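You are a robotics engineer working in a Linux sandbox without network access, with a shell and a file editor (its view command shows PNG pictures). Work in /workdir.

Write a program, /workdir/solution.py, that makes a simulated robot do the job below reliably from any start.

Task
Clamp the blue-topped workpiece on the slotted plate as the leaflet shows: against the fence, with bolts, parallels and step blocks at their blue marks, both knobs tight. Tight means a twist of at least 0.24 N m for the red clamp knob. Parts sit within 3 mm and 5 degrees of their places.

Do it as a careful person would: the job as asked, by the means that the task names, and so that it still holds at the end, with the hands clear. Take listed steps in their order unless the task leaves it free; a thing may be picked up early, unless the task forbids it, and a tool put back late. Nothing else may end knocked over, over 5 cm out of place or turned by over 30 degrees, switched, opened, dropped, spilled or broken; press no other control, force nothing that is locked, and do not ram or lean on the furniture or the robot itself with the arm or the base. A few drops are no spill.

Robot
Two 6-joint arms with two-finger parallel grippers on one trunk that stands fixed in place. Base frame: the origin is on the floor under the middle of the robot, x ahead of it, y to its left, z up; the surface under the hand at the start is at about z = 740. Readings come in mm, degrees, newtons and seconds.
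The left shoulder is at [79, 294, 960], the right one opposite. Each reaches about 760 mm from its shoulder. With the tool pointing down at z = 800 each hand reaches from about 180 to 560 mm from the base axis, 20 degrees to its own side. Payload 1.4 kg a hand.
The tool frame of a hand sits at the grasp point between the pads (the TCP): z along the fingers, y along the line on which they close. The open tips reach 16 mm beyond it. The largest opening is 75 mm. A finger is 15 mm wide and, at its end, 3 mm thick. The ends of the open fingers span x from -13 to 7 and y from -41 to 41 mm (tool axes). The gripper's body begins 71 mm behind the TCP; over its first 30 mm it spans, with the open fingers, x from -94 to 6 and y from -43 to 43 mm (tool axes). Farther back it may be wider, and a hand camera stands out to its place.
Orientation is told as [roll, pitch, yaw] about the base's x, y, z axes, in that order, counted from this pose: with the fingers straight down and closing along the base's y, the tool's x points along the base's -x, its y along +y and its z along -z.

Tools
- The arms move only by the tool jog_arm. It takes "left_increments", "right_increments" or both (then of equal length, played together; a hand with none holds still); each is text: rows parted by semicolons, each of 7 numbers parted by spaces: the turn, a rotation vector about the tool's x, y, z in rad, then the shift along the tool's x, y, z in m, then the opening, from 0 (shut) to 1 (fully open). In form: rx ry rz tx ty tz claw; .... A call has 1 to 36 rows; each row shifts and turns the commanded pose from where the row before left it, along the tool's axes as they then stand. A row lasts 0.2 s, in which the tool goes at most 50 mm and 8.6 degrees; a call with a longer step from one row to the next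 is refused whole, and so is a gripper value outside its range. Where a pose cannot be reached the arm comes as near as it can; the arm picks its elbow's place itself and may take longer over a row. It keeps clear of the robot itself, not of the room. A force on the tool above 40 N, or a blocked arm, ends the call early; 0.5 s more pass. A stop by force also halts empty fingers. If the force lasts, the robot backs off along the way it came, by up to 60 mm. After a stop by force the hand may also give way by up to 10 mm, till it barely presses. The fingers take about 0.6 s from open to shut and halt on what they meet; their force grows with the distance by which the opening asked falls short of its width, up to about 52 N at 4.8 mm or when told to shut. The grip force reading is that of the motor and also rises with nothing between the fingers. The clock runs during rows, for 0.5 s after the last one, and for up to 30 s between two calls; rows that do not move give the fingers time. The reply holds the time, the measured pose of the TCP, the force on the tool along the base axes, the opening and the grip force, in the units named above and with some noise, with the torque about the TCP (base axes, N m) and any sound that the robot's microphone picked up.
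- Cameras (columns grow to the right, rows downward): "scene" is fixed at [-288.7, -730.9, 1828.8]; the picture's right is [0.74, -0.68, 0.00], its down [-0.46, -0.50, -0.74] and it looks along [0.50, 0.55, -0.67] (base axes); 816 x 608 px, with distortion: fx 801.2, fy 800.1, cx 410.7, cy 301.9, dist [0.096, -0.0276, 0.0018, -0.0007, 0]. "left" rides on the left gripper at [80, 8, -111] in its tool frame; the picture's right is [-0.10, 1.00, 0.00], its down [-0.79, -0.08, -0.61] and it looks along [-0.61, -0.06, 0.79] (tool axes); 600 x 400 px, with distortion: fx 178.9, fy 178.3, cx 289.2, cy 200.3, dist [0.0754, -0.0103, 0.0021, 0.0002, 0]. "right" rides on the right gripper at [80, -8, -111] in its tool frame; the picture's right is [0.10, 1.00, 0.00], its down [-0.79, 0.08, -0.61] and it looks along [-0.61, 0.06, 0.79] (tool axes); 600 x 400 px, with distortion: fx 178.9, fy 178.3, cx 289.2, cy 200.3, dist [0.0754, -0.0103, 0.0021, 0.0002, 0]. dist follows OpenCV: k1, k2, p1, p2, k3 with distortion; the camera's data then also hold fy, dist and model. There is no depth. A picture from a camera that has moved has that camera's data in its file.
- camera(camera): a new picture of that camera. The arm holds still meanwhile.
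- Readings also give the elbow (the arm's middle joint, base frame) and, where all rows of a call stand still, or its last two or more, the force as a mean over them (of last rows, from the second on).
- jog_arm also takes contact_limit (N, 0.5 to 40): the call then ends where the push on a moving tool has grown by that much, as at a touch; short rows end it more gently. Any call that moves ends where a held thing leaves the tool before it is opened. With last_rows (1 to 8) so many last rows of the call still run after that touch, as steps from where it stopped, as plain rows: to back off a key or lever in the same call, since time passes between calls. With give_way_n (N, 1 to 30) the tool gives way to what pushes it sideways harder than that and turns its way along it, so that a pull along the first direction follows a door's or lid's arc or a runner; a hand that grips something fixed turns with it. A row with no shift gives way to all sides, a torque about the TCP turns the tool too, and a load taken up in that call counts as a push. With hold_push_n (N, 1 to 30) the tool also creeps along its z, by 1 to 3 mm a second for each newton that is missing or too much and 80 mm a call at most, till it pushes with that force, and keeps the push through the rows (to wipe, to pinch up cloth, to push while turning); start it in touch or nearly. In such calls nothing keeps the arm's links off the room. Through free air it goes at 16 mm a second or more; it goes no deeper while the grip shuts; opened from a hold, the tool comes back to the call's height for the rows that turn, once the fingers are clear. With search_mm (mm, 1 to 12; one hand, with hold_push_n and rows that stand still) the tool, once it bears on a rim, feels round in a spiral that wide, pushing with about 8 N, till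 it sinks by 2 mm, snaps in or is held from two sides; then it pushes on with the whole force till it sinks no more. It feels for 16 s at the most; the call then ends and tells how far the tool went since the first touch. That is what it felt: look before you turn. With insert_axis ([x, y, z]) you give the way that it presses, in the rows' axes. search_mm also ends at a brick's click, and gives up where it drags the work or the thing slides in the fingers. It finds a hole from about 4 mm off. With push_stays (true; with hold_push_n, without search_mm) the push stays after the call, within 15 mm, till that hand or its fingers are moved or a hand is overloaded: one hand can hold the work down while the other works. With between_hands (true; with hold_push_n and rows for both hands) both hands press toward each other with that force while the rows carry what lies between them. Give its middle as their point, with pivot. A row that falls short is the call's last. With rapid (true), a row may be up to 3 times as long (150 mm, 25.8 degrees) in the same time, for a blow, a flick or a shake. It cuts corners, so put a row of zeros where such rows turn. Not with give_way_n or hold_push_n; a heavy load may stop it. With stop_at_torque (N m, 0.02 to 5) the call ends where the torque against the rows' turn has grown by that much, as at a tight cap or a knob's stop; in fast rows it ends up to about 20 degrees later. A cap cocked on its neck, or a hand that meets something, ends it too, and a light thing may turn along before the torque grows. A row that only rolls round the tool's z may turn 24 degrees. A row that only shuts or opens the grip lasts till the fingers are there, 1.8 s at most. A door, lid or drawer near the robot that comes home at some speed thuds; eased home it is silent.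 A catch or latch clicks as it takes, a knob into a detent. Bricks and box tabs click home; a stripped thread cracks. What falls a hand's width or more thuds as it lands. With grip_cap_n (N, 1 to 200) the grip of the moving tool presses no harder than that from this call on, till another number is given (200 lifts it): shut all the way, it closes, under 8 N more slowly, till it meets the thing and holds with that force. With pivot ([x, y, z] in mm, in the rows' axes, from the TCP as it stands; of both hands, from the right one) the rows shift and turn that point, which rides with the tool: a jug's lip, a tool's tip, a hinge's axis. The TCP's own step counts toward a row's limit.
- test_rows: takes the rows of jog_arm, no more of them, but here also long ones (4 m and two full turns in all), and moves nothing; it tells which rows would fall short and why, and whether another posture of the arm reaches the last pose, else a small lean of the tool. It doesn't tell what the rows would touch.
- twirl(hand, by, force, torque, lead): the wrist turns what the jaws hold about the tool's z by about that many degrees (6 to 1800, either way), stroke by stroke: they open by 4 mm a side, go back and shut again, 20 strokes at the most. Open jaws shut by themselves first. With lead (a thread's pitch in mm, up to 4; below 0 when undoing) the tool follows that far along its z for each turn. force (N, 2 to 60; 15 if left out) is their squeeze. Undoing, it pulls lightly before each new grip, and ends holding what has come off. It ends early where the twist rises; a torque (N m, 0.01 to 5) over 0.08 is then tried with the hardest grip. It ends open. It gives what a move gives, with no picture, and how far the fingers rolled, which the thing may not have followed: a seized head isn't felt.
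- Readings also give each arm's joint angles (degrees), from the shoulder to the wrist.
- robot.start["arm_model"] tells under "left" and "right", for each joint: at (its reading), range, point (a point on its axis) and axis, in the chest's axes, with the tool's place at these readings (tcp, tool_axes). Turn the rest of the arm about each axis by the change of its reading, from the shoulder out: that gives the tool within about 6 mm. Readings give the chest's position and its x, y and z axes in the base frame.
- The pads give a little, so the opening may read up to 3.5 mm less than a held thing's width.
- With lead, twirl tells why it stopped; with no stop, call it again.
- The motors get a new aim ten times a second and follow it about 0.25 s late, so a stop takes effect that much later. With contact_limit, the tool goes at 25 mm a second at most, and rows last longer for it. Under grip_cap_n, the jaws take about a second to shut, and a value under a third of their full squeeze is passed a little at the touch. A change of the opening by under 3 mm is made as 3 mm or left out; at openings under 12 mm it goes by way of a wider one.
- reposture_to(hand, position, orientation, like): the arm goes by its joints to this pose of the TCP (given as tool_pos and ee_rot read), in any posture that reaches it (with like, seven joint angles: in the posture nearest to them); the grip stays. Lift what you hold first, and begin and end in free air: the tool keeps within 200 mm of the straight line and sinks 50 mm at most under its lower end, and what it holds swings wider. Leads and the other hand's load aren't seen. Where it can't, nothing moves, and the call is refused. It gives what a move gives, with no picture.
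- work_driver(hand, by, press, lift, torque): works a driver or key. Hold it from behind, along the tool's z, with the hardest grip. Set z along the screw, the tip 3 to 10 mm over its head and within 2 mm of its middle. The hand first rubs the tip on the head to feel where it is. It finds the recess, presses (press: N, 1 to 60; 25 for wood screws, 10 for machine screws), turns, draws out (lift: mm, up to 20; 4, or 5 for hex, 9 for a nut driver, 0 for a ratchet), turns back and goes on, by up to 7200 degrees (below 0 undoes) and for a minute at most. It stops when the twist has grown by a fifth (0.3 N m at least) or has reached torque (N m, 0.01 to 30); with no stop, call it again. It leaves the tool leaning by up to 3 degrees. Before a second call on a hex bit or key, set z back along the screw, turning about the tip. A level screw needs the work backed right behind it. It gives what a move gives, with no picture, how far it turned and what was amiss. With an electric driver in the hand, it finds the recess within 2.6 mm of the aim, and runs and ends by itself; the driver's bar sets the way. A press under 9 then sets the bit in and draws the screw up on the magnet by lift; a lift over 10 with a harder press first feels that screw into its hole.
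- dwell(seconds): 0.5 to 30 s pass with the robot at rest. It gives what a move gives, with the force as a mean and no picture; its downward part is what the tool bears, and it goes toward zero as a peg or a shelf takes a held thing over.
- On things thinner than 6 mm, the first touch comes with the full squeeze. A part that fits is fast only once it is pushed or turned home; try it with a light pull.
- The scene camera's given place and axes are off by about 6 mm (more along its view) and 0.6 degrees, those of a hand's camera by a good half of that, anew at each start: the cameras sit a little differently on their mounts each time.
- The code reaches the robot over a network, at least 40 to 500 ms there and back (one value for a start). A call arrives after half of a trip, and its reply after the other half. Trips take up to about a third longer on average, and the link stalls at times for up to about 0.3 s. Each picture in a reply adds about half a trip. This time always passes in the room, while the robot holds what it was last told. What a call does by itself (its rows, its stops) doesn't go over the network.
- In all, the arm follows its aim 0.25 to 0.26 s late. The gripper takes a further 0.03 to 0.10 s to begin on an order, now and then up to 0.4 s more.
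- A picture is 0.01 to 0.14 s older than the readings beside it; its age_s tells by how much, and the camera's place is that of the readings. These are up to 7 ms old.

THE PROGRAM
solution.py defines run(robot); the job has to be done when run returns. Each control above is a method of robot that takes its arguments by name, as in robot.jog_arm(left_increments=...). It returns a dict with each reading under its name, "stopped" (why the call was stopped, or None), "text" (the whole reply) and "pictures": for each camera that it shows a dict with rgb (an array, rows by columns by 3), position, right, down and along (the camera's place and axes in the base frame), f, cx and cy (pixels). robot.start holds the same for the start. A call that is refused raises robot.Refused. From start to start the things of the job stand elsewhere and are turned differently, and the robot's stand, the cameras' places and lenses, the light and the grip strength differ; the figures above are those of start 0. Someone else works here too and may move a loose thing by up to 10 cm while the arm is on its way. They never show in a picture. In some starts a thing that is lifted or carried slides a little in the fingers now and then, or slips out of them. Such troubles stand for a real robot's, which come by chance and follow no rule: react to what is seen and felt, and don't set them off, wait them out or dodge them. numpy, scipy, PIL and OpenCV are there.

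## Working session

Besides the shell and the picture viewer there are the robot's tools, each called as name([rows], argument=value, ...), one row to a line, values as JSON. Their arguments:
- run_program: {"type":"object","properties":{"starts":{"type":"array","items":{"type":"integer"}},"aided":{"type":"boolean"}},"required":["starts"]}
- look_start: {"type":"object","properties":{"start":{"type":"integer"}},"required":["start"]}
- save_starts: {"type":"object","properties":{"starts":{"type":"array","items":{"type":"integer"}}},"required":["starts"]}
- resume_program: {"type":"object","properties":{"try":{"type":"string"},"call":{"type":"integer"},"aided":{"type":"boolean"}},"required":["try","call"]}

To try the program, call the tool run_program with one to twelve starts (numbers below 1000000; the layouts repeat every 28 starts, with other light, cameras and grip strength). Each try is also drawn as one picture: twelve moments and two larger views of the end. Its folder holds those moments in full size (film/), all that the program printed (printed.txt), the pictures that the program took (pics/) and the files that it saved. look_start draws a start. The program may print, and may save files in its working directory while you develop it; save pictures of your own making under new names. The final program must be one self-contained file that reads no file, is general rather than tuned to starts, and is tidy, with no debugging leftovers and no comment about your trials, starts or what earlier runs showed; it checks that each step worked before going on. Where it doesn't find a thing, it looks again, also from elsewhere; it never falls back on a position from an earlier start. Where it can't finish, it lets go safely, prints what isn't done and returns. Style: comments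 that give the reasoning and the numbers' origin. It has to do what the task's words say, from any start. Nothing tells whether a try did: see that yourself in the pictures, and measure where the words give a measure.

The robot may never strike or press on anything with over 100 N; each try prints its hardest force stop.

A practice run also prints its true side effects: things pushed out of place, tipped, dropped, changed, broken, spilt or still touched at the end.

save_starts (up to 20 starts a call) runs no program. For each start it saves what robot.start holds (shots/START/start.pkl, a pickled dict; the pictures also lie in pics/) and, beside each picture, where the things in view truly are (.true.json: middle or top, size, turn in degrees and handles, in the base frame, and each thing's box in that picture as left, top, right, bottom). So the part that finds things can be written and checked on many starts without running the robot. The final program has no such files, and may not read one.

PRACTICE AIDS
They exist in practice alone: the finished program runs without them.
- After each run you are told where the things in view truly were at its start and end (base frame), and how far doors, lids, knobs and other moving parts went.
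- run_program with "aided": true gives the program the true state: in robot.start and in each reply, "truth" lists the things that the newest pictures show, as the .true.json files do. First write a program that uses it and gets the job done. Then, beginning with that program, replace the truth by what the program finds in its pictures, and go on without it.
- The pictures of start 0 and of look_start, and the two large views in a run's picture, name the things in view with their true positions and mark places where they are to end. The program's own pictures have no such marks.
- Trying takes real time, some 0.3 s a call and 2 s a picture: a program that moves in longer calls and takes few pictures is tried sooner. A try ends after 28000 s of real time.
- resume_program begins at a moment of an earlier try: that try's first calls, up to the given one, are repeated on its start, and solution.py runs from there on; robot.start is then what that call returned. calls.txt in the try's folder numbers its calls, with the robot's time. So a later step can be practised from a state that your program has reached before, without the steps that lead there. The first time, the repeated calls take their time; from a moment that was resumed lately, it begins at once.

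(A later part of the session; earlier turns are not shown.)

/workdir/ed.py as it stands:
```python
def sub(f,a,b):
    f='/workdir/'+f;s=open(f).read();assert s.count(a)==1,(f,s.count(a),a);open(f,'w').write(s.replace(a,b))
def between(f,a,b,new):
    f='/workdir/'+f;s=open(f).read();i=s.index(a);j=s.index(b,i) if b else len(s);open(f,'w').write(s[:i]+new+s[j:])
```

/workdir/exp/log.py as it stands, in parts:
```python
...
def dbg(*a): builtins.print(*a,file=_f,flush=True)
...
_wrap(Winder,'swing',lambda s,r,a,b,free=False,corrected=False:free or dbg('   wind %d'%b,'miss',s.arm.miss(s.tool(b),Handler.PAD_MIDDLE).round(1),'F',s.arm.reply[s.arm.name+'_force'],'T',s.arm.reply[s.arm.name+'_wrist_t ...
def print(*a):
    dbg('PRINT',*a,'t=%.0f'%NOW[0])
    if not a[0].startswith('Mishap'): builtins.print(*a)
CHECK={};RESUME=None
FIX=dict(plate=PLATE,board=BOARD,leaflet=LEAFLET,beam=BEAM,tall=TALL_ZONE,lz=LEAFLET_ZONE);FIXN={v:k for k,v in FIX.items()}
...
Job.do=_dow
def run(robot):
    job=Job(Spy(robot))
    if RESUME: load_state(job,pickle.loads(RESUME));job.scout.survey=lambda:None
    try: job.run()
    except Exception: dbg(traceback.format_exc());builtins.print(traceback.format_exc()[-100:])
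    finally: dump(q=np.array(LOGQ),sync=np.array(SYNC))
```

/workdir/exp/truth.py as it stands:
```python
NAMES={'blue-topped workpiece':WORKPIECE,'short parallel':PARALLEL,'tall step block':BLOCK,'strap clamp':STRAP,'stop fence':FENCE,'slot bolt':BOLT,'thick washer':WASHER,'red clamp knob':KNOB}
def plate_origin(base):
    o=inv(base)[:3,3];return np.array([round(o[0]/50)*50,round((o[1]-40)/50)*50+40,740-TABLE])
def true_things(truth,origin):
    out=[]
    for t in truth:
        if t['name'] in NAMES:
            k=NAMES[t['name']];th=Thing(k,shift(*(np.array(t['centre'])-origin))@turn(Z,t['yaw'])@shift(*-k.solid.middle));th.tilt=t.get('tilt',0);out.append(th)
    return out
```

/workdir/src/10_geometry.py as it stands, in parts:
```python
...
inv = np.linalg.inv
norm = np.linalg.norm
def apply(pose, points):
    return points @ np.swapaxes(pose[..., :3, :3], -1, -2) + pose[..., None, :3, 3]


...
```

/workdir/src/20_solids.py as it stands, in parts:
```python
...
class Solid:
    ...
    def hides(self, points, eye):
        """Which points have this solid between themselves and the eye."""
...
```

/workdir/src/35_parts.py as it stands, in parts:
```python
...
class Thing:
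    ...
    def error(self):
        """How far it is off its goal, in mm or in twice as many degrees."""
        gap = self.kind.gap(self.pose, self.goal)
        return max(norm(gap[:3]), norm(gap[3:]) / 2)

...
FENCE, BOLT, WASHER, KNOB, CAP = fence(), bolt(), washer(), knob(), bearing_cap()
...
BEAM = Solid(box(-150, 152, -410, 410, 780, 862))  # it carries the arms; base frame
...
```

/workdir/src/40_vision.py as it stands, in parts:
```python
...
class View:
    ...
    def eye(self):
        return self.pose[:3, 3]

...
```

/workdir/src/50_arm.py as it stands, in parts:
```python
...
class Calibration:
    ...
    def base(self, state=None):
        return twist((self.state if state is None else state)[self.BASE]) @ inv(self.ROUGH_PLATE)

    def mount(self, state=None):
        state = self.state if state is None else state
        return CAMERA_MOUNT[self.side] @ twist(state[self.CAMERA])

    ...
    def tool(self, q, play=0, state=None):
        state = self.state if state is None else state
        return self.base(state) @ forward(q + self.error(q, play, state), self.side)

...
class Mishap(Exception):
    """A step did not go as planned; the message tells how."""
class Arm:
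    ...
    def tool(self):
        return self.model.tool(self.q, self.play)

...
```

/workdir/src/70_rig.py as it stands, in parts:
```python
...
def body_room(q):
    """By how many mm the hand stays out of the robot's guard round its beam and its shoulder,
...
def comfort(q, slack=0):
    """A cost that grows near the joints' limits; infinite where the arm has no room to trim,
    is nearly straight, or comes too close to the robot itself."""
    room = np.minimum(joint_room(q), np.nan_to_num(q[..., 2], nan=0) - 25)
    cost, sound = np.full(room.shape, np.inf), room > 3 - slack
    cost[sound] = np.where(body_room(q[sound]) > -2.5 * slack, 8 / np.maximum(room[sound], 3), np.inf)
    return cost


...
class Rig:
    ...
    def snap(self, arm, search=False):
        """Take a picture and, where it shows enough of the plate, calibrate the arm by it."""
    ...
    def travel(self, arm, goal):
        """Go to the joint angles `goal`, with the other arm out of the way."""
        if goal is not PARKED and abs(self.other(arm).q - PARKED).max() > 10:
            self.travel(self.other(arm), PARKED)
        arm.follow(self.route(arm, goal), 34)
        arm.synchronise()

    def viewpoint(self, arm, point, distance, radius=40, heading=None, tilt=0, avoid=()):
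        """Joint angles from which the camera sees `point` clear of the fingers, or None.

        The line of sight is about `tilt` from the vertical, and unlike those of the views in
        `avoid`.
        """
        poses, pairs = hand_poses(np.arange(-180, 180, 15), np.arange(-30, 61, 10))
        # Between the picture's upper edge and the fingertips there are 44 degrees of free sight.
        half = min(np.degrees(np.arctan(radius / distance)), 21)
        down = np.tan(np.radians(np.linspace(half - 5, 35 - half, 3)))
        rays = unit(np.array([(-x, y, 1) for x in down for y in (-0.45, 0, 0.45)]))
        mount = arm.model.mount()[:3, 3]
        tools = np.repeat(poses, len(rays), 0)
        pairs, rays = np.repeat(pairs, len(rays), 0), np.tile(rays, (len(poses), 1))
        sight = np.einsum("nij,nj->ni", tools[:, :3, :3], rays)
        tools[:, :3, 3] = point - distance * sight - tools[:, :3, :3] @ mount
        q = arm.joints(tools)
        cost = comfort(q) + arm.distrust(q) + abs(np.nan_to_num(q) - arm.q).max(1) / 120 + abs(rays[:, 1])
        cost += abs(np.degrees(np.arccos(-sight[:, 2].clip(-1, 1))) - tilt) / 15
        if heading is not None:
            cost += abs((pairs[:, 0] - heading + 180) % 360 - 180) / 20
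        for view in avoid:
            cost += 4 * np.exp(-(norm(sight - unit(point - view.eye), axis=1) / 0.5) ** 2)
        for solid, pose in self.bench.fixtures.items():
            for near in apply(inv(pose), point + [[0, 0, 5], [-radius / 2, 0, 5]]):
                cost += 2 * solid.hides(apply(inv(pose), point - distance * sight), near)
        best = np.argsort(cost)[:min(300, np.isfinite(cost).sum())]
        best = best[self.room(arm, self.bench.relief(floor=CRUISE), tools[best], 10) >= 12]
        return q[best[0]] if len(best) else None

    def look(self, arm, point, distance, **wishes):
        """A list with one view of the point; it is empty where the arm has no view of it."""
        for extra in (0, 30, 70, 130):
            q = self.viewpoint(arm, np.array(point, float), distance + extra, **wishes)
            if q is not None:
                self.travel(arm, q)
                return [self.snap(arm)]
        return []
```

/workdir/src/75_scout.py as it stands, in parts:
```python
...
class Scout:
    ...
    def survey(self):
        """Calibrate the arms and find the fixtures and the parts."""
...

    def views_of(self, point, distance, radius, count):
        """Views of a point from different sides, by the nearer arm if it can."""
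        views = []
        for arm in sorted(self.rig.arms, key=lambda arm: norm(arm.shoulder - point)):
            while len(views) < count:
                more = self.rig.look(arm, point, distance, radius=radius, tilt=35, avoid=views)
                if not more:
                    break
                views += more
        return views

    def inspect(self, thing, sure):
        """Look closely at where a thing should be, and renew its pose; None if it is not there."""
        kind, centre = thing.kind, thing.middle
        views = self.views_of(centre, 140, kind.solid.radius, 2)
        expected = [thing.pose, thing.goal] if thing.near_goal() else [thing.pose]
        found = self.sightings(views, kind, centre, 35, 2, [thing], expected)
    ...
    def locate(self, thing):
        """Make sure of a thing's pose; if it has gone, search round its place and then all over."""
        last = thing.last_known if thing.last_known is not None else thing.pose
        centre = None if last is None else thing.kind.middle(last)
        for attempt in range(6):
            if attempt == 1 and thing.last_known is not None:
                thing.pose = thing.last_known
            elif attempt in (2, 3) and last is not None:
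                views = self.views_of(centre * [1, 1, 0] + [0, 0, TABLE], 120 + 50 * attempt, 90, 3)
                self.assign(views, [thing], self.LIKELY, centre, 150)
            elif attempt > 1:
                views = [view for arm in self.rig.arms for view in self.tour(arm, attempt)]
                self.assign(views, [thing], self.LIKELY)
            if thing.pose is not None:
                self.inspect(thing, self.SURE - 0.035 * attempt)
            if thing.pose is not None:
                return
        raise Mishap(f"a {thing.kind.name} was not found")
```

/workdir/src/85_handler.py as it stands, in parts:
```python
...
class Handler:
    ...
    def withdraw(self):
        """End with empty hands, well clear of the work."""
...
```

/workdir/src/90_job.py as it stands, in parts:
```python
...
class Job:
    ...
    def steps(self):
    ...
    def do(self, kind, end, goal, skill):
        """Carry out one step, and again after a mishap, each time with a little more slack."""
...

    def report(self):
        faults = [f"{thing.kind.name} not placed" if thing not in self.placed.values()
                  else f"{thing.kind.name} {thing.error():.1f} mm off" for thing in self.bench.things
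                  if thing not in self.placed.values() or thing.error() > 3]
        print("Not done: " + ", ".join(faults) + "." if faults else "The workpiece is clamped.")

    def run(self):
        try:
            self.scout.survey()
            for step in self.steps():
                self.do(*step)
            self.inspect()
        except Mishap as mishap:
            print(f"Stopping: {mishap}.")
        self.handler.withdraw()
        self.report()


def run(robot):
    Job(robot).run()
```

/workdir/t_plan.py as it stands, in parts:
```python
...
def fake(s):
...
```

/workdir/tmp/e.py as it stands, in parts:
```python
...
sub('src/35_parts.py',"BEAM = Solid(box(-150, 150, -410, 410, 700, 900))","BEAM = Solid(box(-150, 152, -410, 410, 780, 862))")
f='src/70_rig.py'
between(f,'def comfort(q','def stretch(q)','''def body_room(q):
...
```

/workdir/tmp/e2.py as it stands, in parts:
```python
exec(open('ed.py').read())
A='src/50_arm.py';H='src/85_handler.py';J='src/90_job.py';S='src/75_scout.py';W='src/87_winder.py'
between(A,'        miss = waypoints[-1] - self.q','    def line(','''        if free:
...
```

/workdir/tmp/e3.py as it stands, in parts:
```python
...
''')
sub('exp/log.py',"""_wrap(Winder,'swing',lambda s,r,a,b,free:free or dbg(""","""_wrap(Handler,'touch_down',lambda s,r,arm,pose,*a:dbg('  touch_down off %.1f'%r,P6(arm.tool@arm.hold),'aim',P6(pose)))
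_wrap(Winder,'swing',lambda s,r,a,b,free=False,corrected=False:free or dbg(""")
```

```bash
cd /workdir && cat src/40_vision.py | sed -n 60,167p; grep -n "class Thing" -A48 src/35_parts.py
```

```text
    STEP = 0.5

    def __init__(self, views, shape, pose, reach, others):
        self.offsets = np.arange(-reach, reach + 0.01, self.STEP)
        parts = [(np.zeros((0, len(self.offsets))), np.zeros((0, 6)), np.zeros(0, bool))]
        parts += filter(None, (self.sample(view, shape, pose, others) for view in views))
        self.strength, self.slope, self.outline = (np.concatenate(p) for p in zip(*parts))

    def sample(self, view, shape, pose, others):
        rows, outline = shape.edges(apply(inv(pose), view.eye[None])[0])
        points = apply(pose, rows[:, :3])
        seen = view.sees(points, others)
        rows, outline, points = rows[seen], outline[seen], points[seen]
        if not len(rows):
            return None
        pixels = view.project(points)
        tangent = unit(view.project(points + 0.1 * rows[:, 3:6] @ pose[:3, :3].T) - pixels)
        normal = tangent[:, ::-1] * [-1, 1]
        moved = [view.project(apply(pose @ twist(e), rows[:, :3])) for e in np.eye(6) * 0.01]
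        slope = ((np.array(moved) - pixels) * normal).sum(-1).T / 0.01
        wider = np.arange(-4, len(self.offsets) + 4) * self.STEP + self.offsets[0]
        line = pixels[:, None] + normal[:, None] * wider[:, None]
        c = sum(view.colours(line + aside * tangent[:, None]) for aside in (-0.9, 0, 0.9)) / 3
        step = (c[:, 2:-6] + c[:, 3:-5] - c[:, 5:-3] - c[:, 6:-2]) / 2
        ridge = 2 * c[:, 4:-4] - c[:, :-8] - c[:, 8:]
        tint, stroke = rows[:, None, 6:9], rows[:, 9, None, None] > 0
        tinted = (np.where(stroke, ridge, step) * tint).sum(-1)
        strength = np.where(tint.any(-1), tinted, norm(step, axis=-1) / 1.5)
        # Whatever a typical place along the profiles shows is grain, not edge.
        strength = np.maximum(strength - np.percentile(abs(strength), 40), 0)
        return strength, slope, outline

    def best_step(self, basis, mean, rng):
        """The step (in units of `basis`) that lays the most edge points on edges.

        Random trials, drawn ever closer round the best ones, avoid the nearest wrong edge.
        """
        some = rng.permutation(len(self.slope))[:250]
        score = self.strength[some] / (self.strength[some] + 15)
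        slope, spread = self.slope[some] @ basis / self.STEP, np.eye(basis.shape[1])
        centre, count = mean.copy(), len(self.offsets)
        for blur in (3.0, 2.0, 1.2, 0.7):
            soft = cv2.GaussianBlur(score, (0, 1), blur)
            trials = centre + rng.standard_normal((1200, len(mean))) @ spread
            trials[0] = 0
            at = (trials @ slope.T + count / 2).astype(int).clip(0, count - 1)
            value = soft[np.arange(len(some)), at].mean(1) - 0.003 * ((trials - mean) ** 2).sum(1)
            elite = trials[np.argsort(-value)[:25]]
            centre = elite[:8].mean(0)
            spread = np.linalg.cholesky(np.cov(elite.T) + 1e-6 * np.eye(len(mean))).T
        return centre

    def peaks(self):
        """For each point the offset of the best edge near it, and a weight from 0 to 1."""
        s = self.strength
        crest = (s[:, 1:-1] >= s[:, :-2]) & (s[:, 1:-1] > s[:, 2:])
        merit = crest * np.sqrt(s[:, 1:-1]) * np.exp(-0.25 * self.offsets[1:-1] ** 2)
        best, rows = merit.argmax(1) + 1, np.arange(len(s))
        before, top, after = (s[rows, best + k] for k in (-1, 0, 1))
        within = 0.5 * (before - after) / np.minimum(before - 2 * top + after, -1e-3)
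        weight = crest[rows, best - 1] * ((top - 3) / 15).clip(0, 1)
        return self.offsets[best] + self.STEP * within.clip(-1, 1), weight


class Fit:
    """The pose at which a shape's edges lie on those of the pictures.

    The columns of `basis` are the one-sigma twists by which the guess may be off. `support` is
    the share of the outline that found an edge, `count` the number of outline points in sight,
    `merit` the number of all points that found one and `information` the inverse covariance.
    """

    EDGE_NOISE = 0.8  # px; far above the scatter of a point, as neighbours err together

    def __init__(self, views, shape, guess, basis, others=()):
        self.pose, self.support, self.count, self.merit = guess, 0.0, 0, 0.0
        self.information = np.zeros((6, 6))
        step = np.zeros(basis.shape[1])
        rng = np.random.default_rng(0)
        found = Profiles(views, shape, guess, 2, others)
        if len(found.slope) < 8:
            return
        reach = np.percentile(norm(found.slope @ basis, axis=1), 80)
        while reach > 1.0:
            found = Profiles(views, shape, self.pose, min(round(2.5 * reach) + 2, 40), others)
            if len(found.slope) < 8:
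                return
            share = reach / np.percentile(norm(found.slope @ basis, axis=1), 80)
            step += share * found.best_step(basis * share, np.zeros(len(step)), rng)
            self.pose, reach = guess @ twist(basis @ step), reach / 3
        for _ in range(3):
            found = Profiles(views, shape, self.pose, 3, others)
            if len(found.slope) < 8:
                return
            offset, weight = found.peaks()
            slope, change = found.slope @ basis, np.zeros(len(step))
            for scale in (1.5, 1.0, 0.6, 0.5):
                trust = weight / (1 + ((offset - slope @ change) / scale) ** 2) ** 2
                weighted = slope.T * trust / self.EDGE_NOISE ** 2
                change = np.linalg.solve(weighted @ slope + np.eye(len(step)),
                                         weighted @ offset - step)
            step += change
            self.pose = guess @ twist(basis @ step)
        hit = np.sqrt(weight) * np.exp(-((offset - slope @ change) / 0.8) ** 2)
        self.count, self.merit = int(found.outline.sum()), hit.sum()
        self.support = hit[found.outline].sum() / max(self.count, 8)
        self.information = (found.slope.T * trust) @ found.slope / self.EDGE_NOISE ** 2
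116:class Thing:
117-    def __init__(self, kind, pose=None):
118-        self.kind, self.pose = kind, pose  # no pose: it is not found, or it is in a hand
119-        self.goal = None  # where it is to be built in, once that is settled
120-        self.last_known = None  # its pose when the fingers were last at it
121-        self.not_at = []  # the poses at which it has been missed
122-
123-    @property
124-    def middle(self):
125-        return self.kind.middle(self.pose)
126-
127-    def near_goal(self):
128-        return (self.pose is not None and self.goal is not None
129-                and norm((self.middle - self.kind.middle(self.goal))[:2]) < 15)
130-
131-    def error(self):
132-        """How far it is off its goal, in mm or in twice as many degrees."""
133-        gap = self.kind.gap(self.pose, self.goal)
134-        return max(norm(gap[:3]), norm(gap[3:]) / 2)
135-
136-    def nearly_placed(self):
137-        """Whether it stands on the right support, the right way round, and just needs shifting."""
138-        return self.near_goal() and self.error() < 8 and abs(self.middle - self.kind.middle(self.goal))[Z] < 2.5
139-
140-    def overlaps(self, other):
141-        """Whether another part, as it was sighted, would reach well into this one."""
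142-        depth = self.kind.solid.distance(apply(inv(self.pose) @ other.pose, other.kind.skin))
143-        return (depth < -2).mean() > 0.04 or norm(self.middle - other.middle) < 9
144-
145-
146-ACROSS_X, ACROSS_Y, ACROSS_Z = turn(Z, 90), np.eye(4), turn(X, 90)
147-WHITE = np.array([0.33, 0.33, 0.33])
148-
149-
150-def workpiece():
151-    marks = Marks().add(circle(1, 20, sides=4) @ [[29.2, 24.2, 0], [-29.2, 24.2, 0], [0, 0, 1]],
152-                        (-0.5, -0.5, 1), closed=True)
153-    for line in ([(-27, 0, 20), (27, 0, 20)], [(0, -22, 20), (0, 22, 20)]):
154-        marks.add(line, (0.5, 0.5, 0), stroke=True)
155-    return Kind("workpiece", Solid(box(-30, 30, -25, 25, 0, 20), marks=marks), blue_or_steel, None,
156-                turns(2), [turn(X, 90), turn(Y, 90), turn(X, 180)],
157-                [Pinch(ACROSS_Y, 50, (-30, 30, 0, 20)), Pinch(ACROSS_X, 60, (-25, 25, 0, 20)),
158-                 Pinch(shift(z=10) @ ACROSS_Z, 20, (-30, 30, -25, 25))])
159-
160-
161-def parallel():
162-    over = shift(z=16) @ turn(X, 180)
163-    return Kind("parallel", Solid(box(-5, 5, -35, 35, 0, 16)), steel, None,
164-                np.vstack([turns(2), turns(2) @ over]), [turn(Y, 90)],
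```

```bash
cd /workdir && cat src/80_planner.py; cat ed.py; cat fin.py
```

```text
# ---------------------------------------------------------------- planning grasps

def on_finger(points, margin):
    """Which points (tool frame) lie within the finger's outline, seen along the closing axis."""
    x, z = points[..., X], points[..., Z]
    back = np.interp(z, [-72, -12, 8, FINGER_TIP], [-88, -29.5, -11, FINGER_END])
    return (z < FINGER_TIP + margin) & (x < FINGER_FRONT + margin) & (x > back - margin)


@functools.cache
class Grasps:
    """The ways to hold a kind of part: tool poses in the part's frame, widths and costs."""

    CELL = 1.5
    PAD = (points := grid(np.arange(-30, 7, CELL), [0], np.arange(15.25, -8, -CELL)))[on_finger(points, 0)]

    def __init__(self, kind):
        found = [self.sample(kind, pinch, angle)
                 for pinch in kind.pinches for angle in np.arange(0, 360, 7.5)]
        self.tools, self.widths, self.costs = (np.concatenate(column) for column in zip(*found))

    def sample(self, kind, pinch, angle):
        """The grasps of a pair of faces whose fingers point one way."""
        corners = np.vstack([box(x0, x1, 0, 0, z0, z1) for x0, x1, z0, z1 in pinch.faces])
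        local = apply(turn(Y, -angle), corners)
        low, size = local.min(0), np.ptp(local, axis=0)
        depths = np.unique(np.minimum([6, 9, 13, 18, 26, 36, 48, size[Z] - 1.2], size[Z] + 3))
        side = np.clip(size[X] / 2 - 5, 0, 21)
        aside = low[X] + size[X] / 2 + np.linspace(-side, side, 2 * round(side / 7) + 1)
        tools = np.array([turn(Y, angle) @ shift(x, 0, low[Z] + depth - FINGER_TIP) @ flip
                          for x in aside for depth in depths for flip in turns(2)])
        pad = apply(tools, self.PAD)
        x, z = pad[..., X, None], pad[..., Z, None]
        x0, x1, z0, z1 = pinch.faces.T
        touch = ((x > x0) & (x < x1) & (z > z0) & (z < z1)).any(-1)
        area = touch.sum(1) * self.CELL ** 2 + 1e-6
        centre = (touch[..., None] * pad).sum(1) * self.CELL ** 2 / area[:, None]
        skin = apply(inv(pinch.frame), kind.skin)
        lever = norm((centre - skin.mean(0))[:, ::2], axis=1)
        # The part must stay out of the palm, and its wider places away from the fingers.
        held = apply(inv(tools), skin)
        wider = abs(skin[:, Y]) > pinch.width / 2 + 0.3
        fits = (held[..., Z].min(1) > -52) & ~on_finger(held[:, wider], 1.5).any(1) & (area > 20)
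        costs = 50 / np.minimum(area, 160) + lever / 18 + pinch.width ** 2 / 9000
        tools = pinch.frame @ tools
        if kind.faces is not None:
            sight = unit((tools @ CAMERA_MOUNT[1])[:, :3, 3] - kind.solid.middle)
            costs += 1.5 * ramp((sight @ kind.faces.T).max(1), 0.4, 0.2)
        return tools[fits], np.full(fits.sum(), pinch.width), costs[fits]


class Stop:
    """Somewhere a part is taken from or brought to, with what each grasp costs there.

    `poses` are equally good poses of the part. From each it must also be able to make the
    `moves` (motions in the world frame). Tilting the fingers by `tilt` degrees costs one unit.
    With `closing`, they have to close along that world axis.
    """

    SPARE = 3.5  # mm between a pad and the part as the fingers come and go

    def __init__(self, rig, kind, poses, relief, moves=(), tilt=40, toll=0, closing=None):
        self.rig, self.kind, self.poses, self.relief = rig, kind, poses, relief
        self.grasps = Grasps(kind)
        self.moves = [np.eye(4), *moves]
        tools = poses[:, None] @ self.grasps.tools
        # With a level closing axis the fingers can come and go straight down and up.
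        sound = (tools[..., Z, Z] < -0.36) & (abs(tools[..., Z, Y]) < 0.3)
        if closing is not None:
            sound &= abs(tools[..., closing, Y]) > 0.9
        sound[sound] = (tools[sound][:, Z] @ HAND_OUTLINE.T).min(1) > TABLE
        tools = tools[sound]
        lean = np.degrees(np.arccos(-tools[:, Z, Z].clip(-1, 1)))
        self.costs = np.full((2,) + sound.shape, np.inf)
        for costs, arm in zip(self.costs, rig.arms):
            q = arm.joints(np.array([*self.moves, shift(z=35)])[:, None] @ tools)
            costs[sound] = (comfort(q).max(0) + 1.5 * stretch(q[0]) + arm.distrust(q[0])
                            + (lean / tilt) ** 2 + toll)
        self.checked = ~np.isfinite(self.costs).any(0)

    def check(self, grasps):
        """Add the cost of tight room to these grasps; that is too slow to do for all."""
        i, j = np.nonzero(~self.checked[:, grasps])
        j = grasps[j]
        self.checked[i, j] = True
        tools = self.poses[i] @ self.grasps.tools[j]
        opening = np.minimum(self.grasps.widths[j] + 2 * self.SPARE, MAX_OPENING)
        room = np.min([self.relief.hand_room(move @ tools, opening, 0.7) for move in self.moves], 0)
        tips = FINGER_SKIN[::12] + opening[:, None, None] * [0, 0.5, 0]
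        litter = self.rig.bench.in_litter(apply(tools, np.hstack([tips, tips * [1, -1, 1]])))
        self.costs[:, i, j] += np.where(room < 0, np.inf, 2.5 / (room.clip(0) + 1) + litter / 4)

    def pose_for(self, arm, grasp):
        return self.poses[self.costs[arm, :, grasp].argmin()]


class Move:
    """The first move on the cheapest way from `origin` to `target`, by way of other stops if
    that pays. Room is checked only along the way that looks best, until that way stands."""

    def __init__(self, origin, target, others=()):
        stops, grasps, self.kind = [target, *others, origin], origin.grasps, origin.kind
        unchecked = True
        while unchecked:
            unchecked = False
            visit = np.array([stop.costs.min(1).ravel() for stop in stops])
            # The cost from each stop to the target; four moves bring any part upright and there.
            onward = np.r_[0, np.full(len(others) + 1, np.inf)]
            for _ in range(4):
                arrive = (visit + onward[:, None])[:-1]
                leave = visit + np.tile(grasps.costs, 2) + arrive.min(0)
                onward[1:] = leave[1:].min(1)
            self.cost, here = onward[-1], len(stops) - 1
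            if np.isinf(self.cost):
                return
            while here:
                best = np.argsort(leave[here])[:120]
                there, (arm, grasp) = arrive[:, best[0]].argmin(), divmod(best[0], len(grasps.costs))
                if stops[here] is origin:
                    self.arm, self.target = origin.rig.arms[arm], stops[there]
                    self.width, self.hold = grasps.widths[grasp], inv(grasps.tools[grasp])
                    self.start, self.end = origin.pose_for(arm, grasp), self.target.pose_for(arm, grasp)
                for stop in (stops[here], stops[there]):
                    if not stop.checked[:, grasp].all():
                        unchecked = True
                        stop.check(np.unique(best[np.isfinite(leave[here, best])] % len(grasps.costs)))
                here = there

    def feasible(self):
        if np.isinf(self.cost):
            raise Mishap(f"neither arm has a way to take a {self.kind.name} as it is needed")
        return self


def table_spots(rig, kind, point, but=()):
    """Free spots of the table: three where both arms reach best, and one near a point."""
    spots, room = rig.bench.free_spots(kind, but)
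    far = np.max([norm((spots - arm.shoulder)[:, :2], axis=1) for arm in rig.arms], 0)
    cramped = ramp(spots[:, X] - rig.arms[0].shoulder[X], 230, 170)  # the wrist would meet the trunk
    chosen = []
    for distance in (far, far, far, norm(spots - point, axis=1)):
        cost = distance / 60 - np.minimum(room, 70) / 15 + 2.5 * cramped
        cost += sum(10 * (norm(spots - spot, axis=1) < 70) for spot in chosen)
        chosen.append(spots[cost.argmin()])
    return chosen


def table_stops(rig, thing, relief):
    kind, stops = thing.kind, []
    spots = table_spots(rig, kind, thing.middle, [thing])
    # An upright part is left so; any other may have to be turned over step by step.
    upright = (thing.pose @ kind.symmetry)[:, Z, Z].max() > 0.9
    for rest in kind.rests[:1 if upright else None]:
        alike = ((rest @ kind.symmetry @ inv(rest))[:, Z, Z] > 0.99).sum()
        stops += [Stop(rig, kind, shift(*spot) @ turn(Z, heading) @ rest @ kind.symmetry, relief,
                       toll=kind.middle(rest)[Z] / 40)
                  for spot in spots for heading in np.arange(0, 360 / alike, 30)]
    return stops


def plan(rig, thing, target):
    """The next move of a thing towards the target: straight there, or to a spot on the table."""
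    kind, relief = thing.kind, target.relief
    origin = Stop(rig, kind, thing.pose @ kind.symmetry, relief)
    move = Move(origin, target)
    if move.cost < 6:
        return move
    others = table_stops(rig, thing, relief)
    move = Move(origin, target, others)
    # At the very edge of reach it is taken askew, and swings into line as the fingers close.
    for skew in (12, 24, 36):
        if np.isfinite(move.cost):
            break
        turned = about(thing.middle, turn(Z, [skew, -skew])) @ thing.pose
        origin = Stop(rig, kind, (turned[:, None] @ kind.symmetry).reshape(-1, 4, 4), relief)
        move = Move(origin, target, others)
    return move.feasible()
def sub(f,a,b):
    f='/workdir/'+f;s=open(f).read();assert s.count(a)==1,(f,s.count(a),a);open(f,'w').write(s.replace(a,b))
def between(f,a,b,new):
    f='/workdir/'+f;s=open(f).read();i=s.index(a);j=s.index(b,i) if b else len(s);open(f,'w').write(s[:i]+new+s[j:])
# fin.py run... : true offsets (mm) of each built-in part from its place over time (from the logged truth)
from dev import *
exec(open('exp/truth.py').read())
PL=[('bolt',0,43),('bolt',0,-43),('fence',32,0),('parallel',-12.5,-20),('parallel',-12.5,20),('workpiece',0,0),('step block',0,-77.5),('step block',0,77.5),('strap',0,-55),('strap',0,55)]
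for run in sys.argv[1:]:
    L=pickle.load(open(f'runs/{run}/log.pkl','rb'));out=[]
    for name,x,y in PL:
        H=[]
        for s in L['snaps']:
            if not s.get('truth') or s['load']==name: continue
            for t in true_things(s['truth'],plate_origin(s['base'])):
                d=(t.middle-[x,y,0])[:2]
                if t.kind.name==name and norm(d)<9:
                    h='%d,%d'%tuple(np.round(d+1e-3)) if name not in('parallel','step block') else '%.1f,%.1f'%tuple(d)
                    if not H or H[-1][1]!=h: H.append((s['n'],h))
        out.append(name[:5]+' '+' > '.join(h for n,h in H[-3:]))
    print(run,' | '.join(out))
```

```bash
cd /workdir && python - <<'E'
from ed import *
sub('src/70_rig.py',"body_room(q[sound]) > -2.5 * slack","body_room(q[sound]) > -slack")
sub('src/70_rig.py','''            for near in apply(inv(pose), point + [[0, 0, 5], [-radius / 2, 0, 5]]):
                cost += 2 * solid.hides(apply(inv(pose), point - distance * sight), near)
''','''            eyes = apply(inv(pose), point - distance * sight)
            middle, front = apply(inv(pose), point + [[0, 0, 5], [-radius / 2, 0, 5]])
            cost[solid.hides(eyes, middle)] += np.inf if solid is BEAM else 2
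            cost[solid.hides(eyes, front)] += 4 if solid is BEAM else 2
''')
sub('src/70_rig.py','''                self.travel(arm, q)
                return [self.snap(arm)]
''','''                with contextlib.suppress(Mishap):  # an arm that is stopped tries from farther off
                    self.travel(arm, q)
                    return [self.snap(arm)]
''')
sub('src/75_scout.py','''    def views_of(self, point, distance, radius, count):
        """Views of a point from different sides, by the nearer arm if it can."""
        views = []
        for arm in sorted(self.rig.arms, key=lambda arm: norm(arm.shoulder - point)):
            while len(views) < count:
                more = self.rig.look(arm, point, distance, radius=radius, tilt=35, avoid=views)
                if not more:
                    break
                views += more
        return views

    def inspect(self, thing, sure):
        """Look closely at where a thing should be, and renew its pose; None if it is not there."""
        kind, centre = thing.kind, thing.middle
        views = self.views_of(centre, 140, kind.solid.radius, 2)
''','''    def views_of(self, point, distance, radius, count, avoid=()):
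        """Views of a point from different sides, by the nearer arm if it can."""
        views = []
        for arm in sorted(self.rig.arms, key=lambda arm: norm(arm.shoulder - point)):
            while len(views) < count:
                more = self.rig.look(arm, point, distance, radius=radius, tilt=35, avoid=[*views, *avoid])
                if not more:
                    break
                views += more
        if not views:
            raise Mishap("neither arm can get a view of a part")
        return views

    def inspect(self, thing, sure, tried):
        """Look closely at where a thing should be, and renew its pose; None if it is not there.
        The views are unlike those in `tried`, to which they are added."""
        kind, centre = thing.kind, thing.middle
        views = self.views_of(centre, 140, kind.solid.radius, 2, tried[-4:])
        tried += views
''')
sub('src/75_scout.py',"        centre = None if last is None else thing.kind.middle(last)\n","        centre, tried = None if last is None else thing.kind.middle(last), []\n")
sub('src/75_scout.py',"self.inspect(thing, self.SURE - 0.035 * attempt)","self.inspect(thing, self.SURE - 0.035 * attempt, tried)")
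between('src/90_job.py',"    def report(self):","def run(robot):",'''    def report(self):
        # Bolts and washers are hidden by now; they are where their knobs are.
        faults = [f"{thing.kind.name} not placed" for thing in self.bench.things
                  if thing not in self.placed.values()]
        faults += [f"{thing.kind.name} {thing.error():.1f} mm off" for thing in self.placed.values()
                   if thing.kind not in (BOLT, WASHER) and thing.error() > 3]
        print("Not done: " + ", ".join(faults) + "." if faults else "The workpiece is clamped.")

    def run(self):
        try:
            self.scout.survey()
            for step in self.steps():
                self.do(*step)
            self.inspect()
        except Exception as trouble:  # whatever ends the job, the hands must still let go
            print(f"Stopping: {trouble}.")
        self.handler.withdraw()
        self.report()


''')
sub('exp/log.py',"def print(*a):\n    dbg('PRINT',*a,'t=%.0f'%NOW[0])\n","def print(*a):\n    dbg('PRINT',*a,'t=%.0f'%NOW[0])\n    if sys.exc_info()[0] not in(None,Mishap): dbg(traceback.format_exc())\n")
E
python build.py exp/truth.py exp/log.py; cat dev.py | head -40; cat t_close.py | head -30
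```

```text
import glob,pickle,json,time,sys
exec(compile(''.join(open(f).read() for f in sorted(glob.glob('/workdir/src/*.py'))),'src','exec'))
from geo import load
from mont import mont
np.set_printoptions(precision=2,suppress=True,linewidth=200)
def draw(view,items,crop=None,k=4,others=(),raw=False):
    """items: [(shape,pose)]; returns BGR crop around the first item"""
    P=[]
    for shape,pose in items:
        rows,out=shape.edges(apply(inv(pose),view.eye[None])[0]);p=apply(pose,rows[:,:3]);s=view.sees(p,others);P.append((view.project(p[s]),out[s]))
    if crop is None or np.isscalar(crop):
        u=P[0][0] if len(P[0][0]) else np.array([[300,200.]]);c=(u.min(0)+u.max(0))/2;r=crop or max(30,(u.max(0)-u.min(0)).max()/2+12)
        k=k if crop else 200/r;crop=(c[0]-r,c[1]-r,c[0]+r,c[1]+r)
    M=np.array([[k,0,-crop[0]*k],[0,k,-crop[1]*k]],float)
    im=cv2.warpAffine(view.rgb,M,(int((crop[2]-crop[0])*k),int((crop[3]-crop[1])*k)),flags=cv2.INTER_CUBIC).clip(0,255)
    im=(255*(im/255)**.75).astype('u1')[:,:,::-1].copy()
    if not raw:
      for u,out in P:
        for x,o in zip(u*k+M[:,2],out): cv2.circle(im,tuple(int(v*16) for v in x),12,(0,255,0) if o else (0,255,255),-1,cv2.LINE_AA,4)
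    return im
def runviews(run):
    L=pickle.load(open(f'/workdir/runs/{run}/log.pkl','rb'))
    files=sorted((f for f in glob.glob(f'/workdir/runs/{run}/pics/*.png') if not f.split('/')[-1].startswith('000_')),key=lambda f:int(f.split('/')[-1].split('_')[0]))
    S={s['n']:s for s in L['snaps']}
    def get(n):
        s=S[n];v=View(load(files[n-1]),s['pose'],hand_blockers(s['tool'],s['opening']),s.get('brown',0));v.n=n;v.info=s;v.file=files[n-1];return v
    return L,get
def zoom(v,p,half,out=400,up=True):
    """virtual upright pinhole view centred on world point p, covering +-half mm"""
    z=unit(p-v.eye);x=unit(np.cross(z,[0,0,1.]));y=np.cross(z,x);g=(np.arange(out)-out/2+.5)/out*2*half
    P=p+g[None,:,None]*x+g[:,None,None]*y
    im=cv2.remap(v.rgb,v.project(P).astype('f4'),None,cv2.INTER_CUBIC).clip(0,255)
    def to(Q):
        d=Q-v.eye;d=d/(d@z)[:,None]*((p-v.eye)@z);return np.c_[d@x,d@y]/(2*half)*out+out/2-.5
    return (255*(im/255)**.75).astype('u1')[:,:,::-1].copy(),to
def over(v,p,half,items,out=400,others=()):
    im,to=zoom(v,p,half,out)
    for shape,pose in items:
        rows,o=shape.edges(apply(inv(pose),v.eye[None])[0]);P=apply(pose,rows[:,:3]);s=v.sees(P,others)
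        for x,k in zip(to(P[s]),o[s]): cv2.circle(im,tuple(int(a*16) for a in x),14,(0,255,0) if k else (0,255,255),-1,cv2.LINE_AA,4)
# redo every close inspection of the runs with the present finder; print the poor ones
from t_insp import *
n=0;sc_all={}
for run in sys.argv[1:]:
  L,get=runviews(run);txt=open(f'runs/{run}/dbg.txt').read();S={s['n']:s for s in L['snaps']}
  for m in re.finditer(r'sightings ([a-z ]+) \[(\d+), (\d+)\].*\n(?:   sightings.*\n)*  inspect ([a-z ]+) \(([-\d.]+) ([-\d.]+)',txt):
    if m.group(1)!=m.group(4): continue
    k=KIND[m.group(1)];vs=[get(int(m.group(i))) for i in(2,3)];b=bench_at(vs[0].info);b.begun=True;sc=Scout(types.SimpleNamespace(bench=b))
    t=min((t for t in b.things if t.kind is k and t.pose is not None),key=lambda t:norm(t.pose[:2,3]-[float(m.group(5)),float(m.group(6))]))
    sc.views_of=lambda *a:vs;t0=time.time();sc.inspect(t,.9);n+=1
    T=[u for u in true_things(vs[1].info['truth'],plate_origin(vs[1].info['base'])) if u.kind is k]
    if not T: continue
    if t.pose is None: print(run,m.group(2),k.name,'NONE');continue
    u=min(T,key=lambda u:norm(u.middle-t.middle));tilt=np.degrees(np.arccos((t.pose@k.symmetry)[:,2,2].clip(-1,1)))
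    if norm(u.middle-t.middle)>2.8 or abs(tilt-u.tilt).min()>2.5: print(run,m.group(2),k.name,(t.middle-u.middle).round(1),'tilt',tilt.min().round(),u.tilt)
print(n)
```

```bash
cd /workdir && cat > tmp/a.py <<'E'
from t_plan import *
rig=fake(26);base=rig.arms[0].model.base()
class V: pass
for pt in ((-132,155,-22),(-160,0,-22),(-165,-200,-22),(-150,290,-22)):
  pt=np.array(pt,float);tried=[]
  arm=min(rig.arms,key=lambda a:norm(a.shoulder-pt))
  for k in range(6):
    for extra in (0,30,70,130):
        q=rig.viewpoint(arm,pt,140+extra,radius=36,tilt=35,avoid=tried[-5:])
        if q is not None: break
    if q is None: print('none');break
    v=V();v.eye=(arm.model.tool(q)@arm.model.mount())[:3,3];tried.append(v);arm.q=q
    e=apply(inv(base),v.eye[None])[0];print(pt,extra,e.round(),(v.eye-pt).round(),q.round(),BEAM.hides(apply(inv(base),pt[None]+[[0,0,0],[-30,0,0]]),e))
E
python - < tmp/a.py
```

```text
[-132.  155.  -22.] 30 [151. 106. 900.] [-67. -39. 152.] [ 40.   2. 140.  31. 109.  69.] [False False]
[-132.  155.  -22.] 30 [231. 260. 872.] [ 13. 115. 124.] [ 29.  -0. 148.   6.  75. -28.] [False False]
[-132.  155.  -22.] 30 [333. 162. 872.] [115.  17. 124.] [ 42.  15. 127.  39.  60. -94.] [False False]
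[-132.  155.  -22.] 30 [164. 199. 900.] [-54.  54. 152.] [ 46.   0. 143.  17.  90.   1.] [False False]
[-132.  155.  -22.] 30 [231.  30. 872.] [  13. -115.  124.] [ 43.  19. 121.  46. 119. 105.] [False False]
[-132.  155.  -22.] 30 [319. 253. 833.] [101. 108.  85.] [ 19.  11. 138.  26.  40. -84.] [False False]
[-160.    0.  -22.] 30 [281. -82. 872.] [ 91. -72. 124.] [ 57.  22. 118.  18.  68. -44.] [False False]
[-160.    0.  -22.] 30 [147. -35. 911.] [-43. -25. 163.] [ 61.  29. 106.  36.  95.  31.] [False  True]
[-160.    0.  -22.] 30 [ 223. -154.  833.] [  33. -144.   85.] [ 48.   7. 152. -26.  70. -18.] [False False]
[-160.    0.  -22.] 30 [337. -15. 833.] [147.  -5.  85.] [  51.   37.   98.   55.   41. -104.] [False False]
[-160.    0.  -22.] 30 [155.  25. 911.] [-35.  35. 163.] [ 54.  19. 120.  42. 100.  99.] [False False]
[-160.    0.  -22.] 30 [ 233. -118.  872.] [  43. -108.  124.] [ 55.  16. 128.   7.  80. -18.] [False False]
[-165. -200.  -22.] 30 [ 228. -318.  872.] [  43. -108.  124.] [ 19.  -9. 154.  16.  65. -52.] [False False]
[-165. -200.  -22.] 30 [ 150. -175.  911.] [-35.  35. 163.] [ 16.  -8. 152.  32.  99.  61.] [False  True]
[-165. -200.  -22.] 30 [198. -95. 872.] [ 13. 115. 124.] [ 37.   6. 139.  39. 120.  98.] [False False]
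[-165. -200.  -22.] 30 [ 302. -274.  854.] [117. -64. 106.] [  20.    5.  142.   41.   51. -103.] [False False]
[-165. -200.  -22.] 30 [ 218. -354.  833.] [  33. -144.   85.] [ -6. -10. 160.  18.  41. -75.] [False False]
[-165. -200.  -22.] 30 [ 228. -102.  872.] [ 43. 108. 124.] [ 32.   7. 138.  45. 119. 110.] [False False]
[-150.  290.  -22.] 30 [269. 373. 872.] [ 69.  93. 124.] [  2.  -2. 147.  33.  60. -88.] [False False]
[-150.  290.  -22.] 30 [213. 165. 872.] [  13. -115.  124.] [ 19.  -1. 146.  28. 119.  78.] [False False]
[-150.  290.  -22.] 30 [165. 245. 911.] [-35. -35. 163.] [ -6.  -7. 151.  28.  96.  39.] [False False]
[-150.  290.  -22.] 30 [291. 208. 872.] [ 91. -72. 124.] [  3.   5. 140.  45. 118. 111.] [False False]
[-150.  290.  -22.] 30 [213. 395. 872.] [ 13. 115. 124.] [ -7.  -8. 153.  22.  63. -64.] [False False]
[-150.  290.  -22.] 30 [307. 326. 872.] [107.  46. 124.] [  11.    2.  144.   45.   62. -112.] [False False]
```

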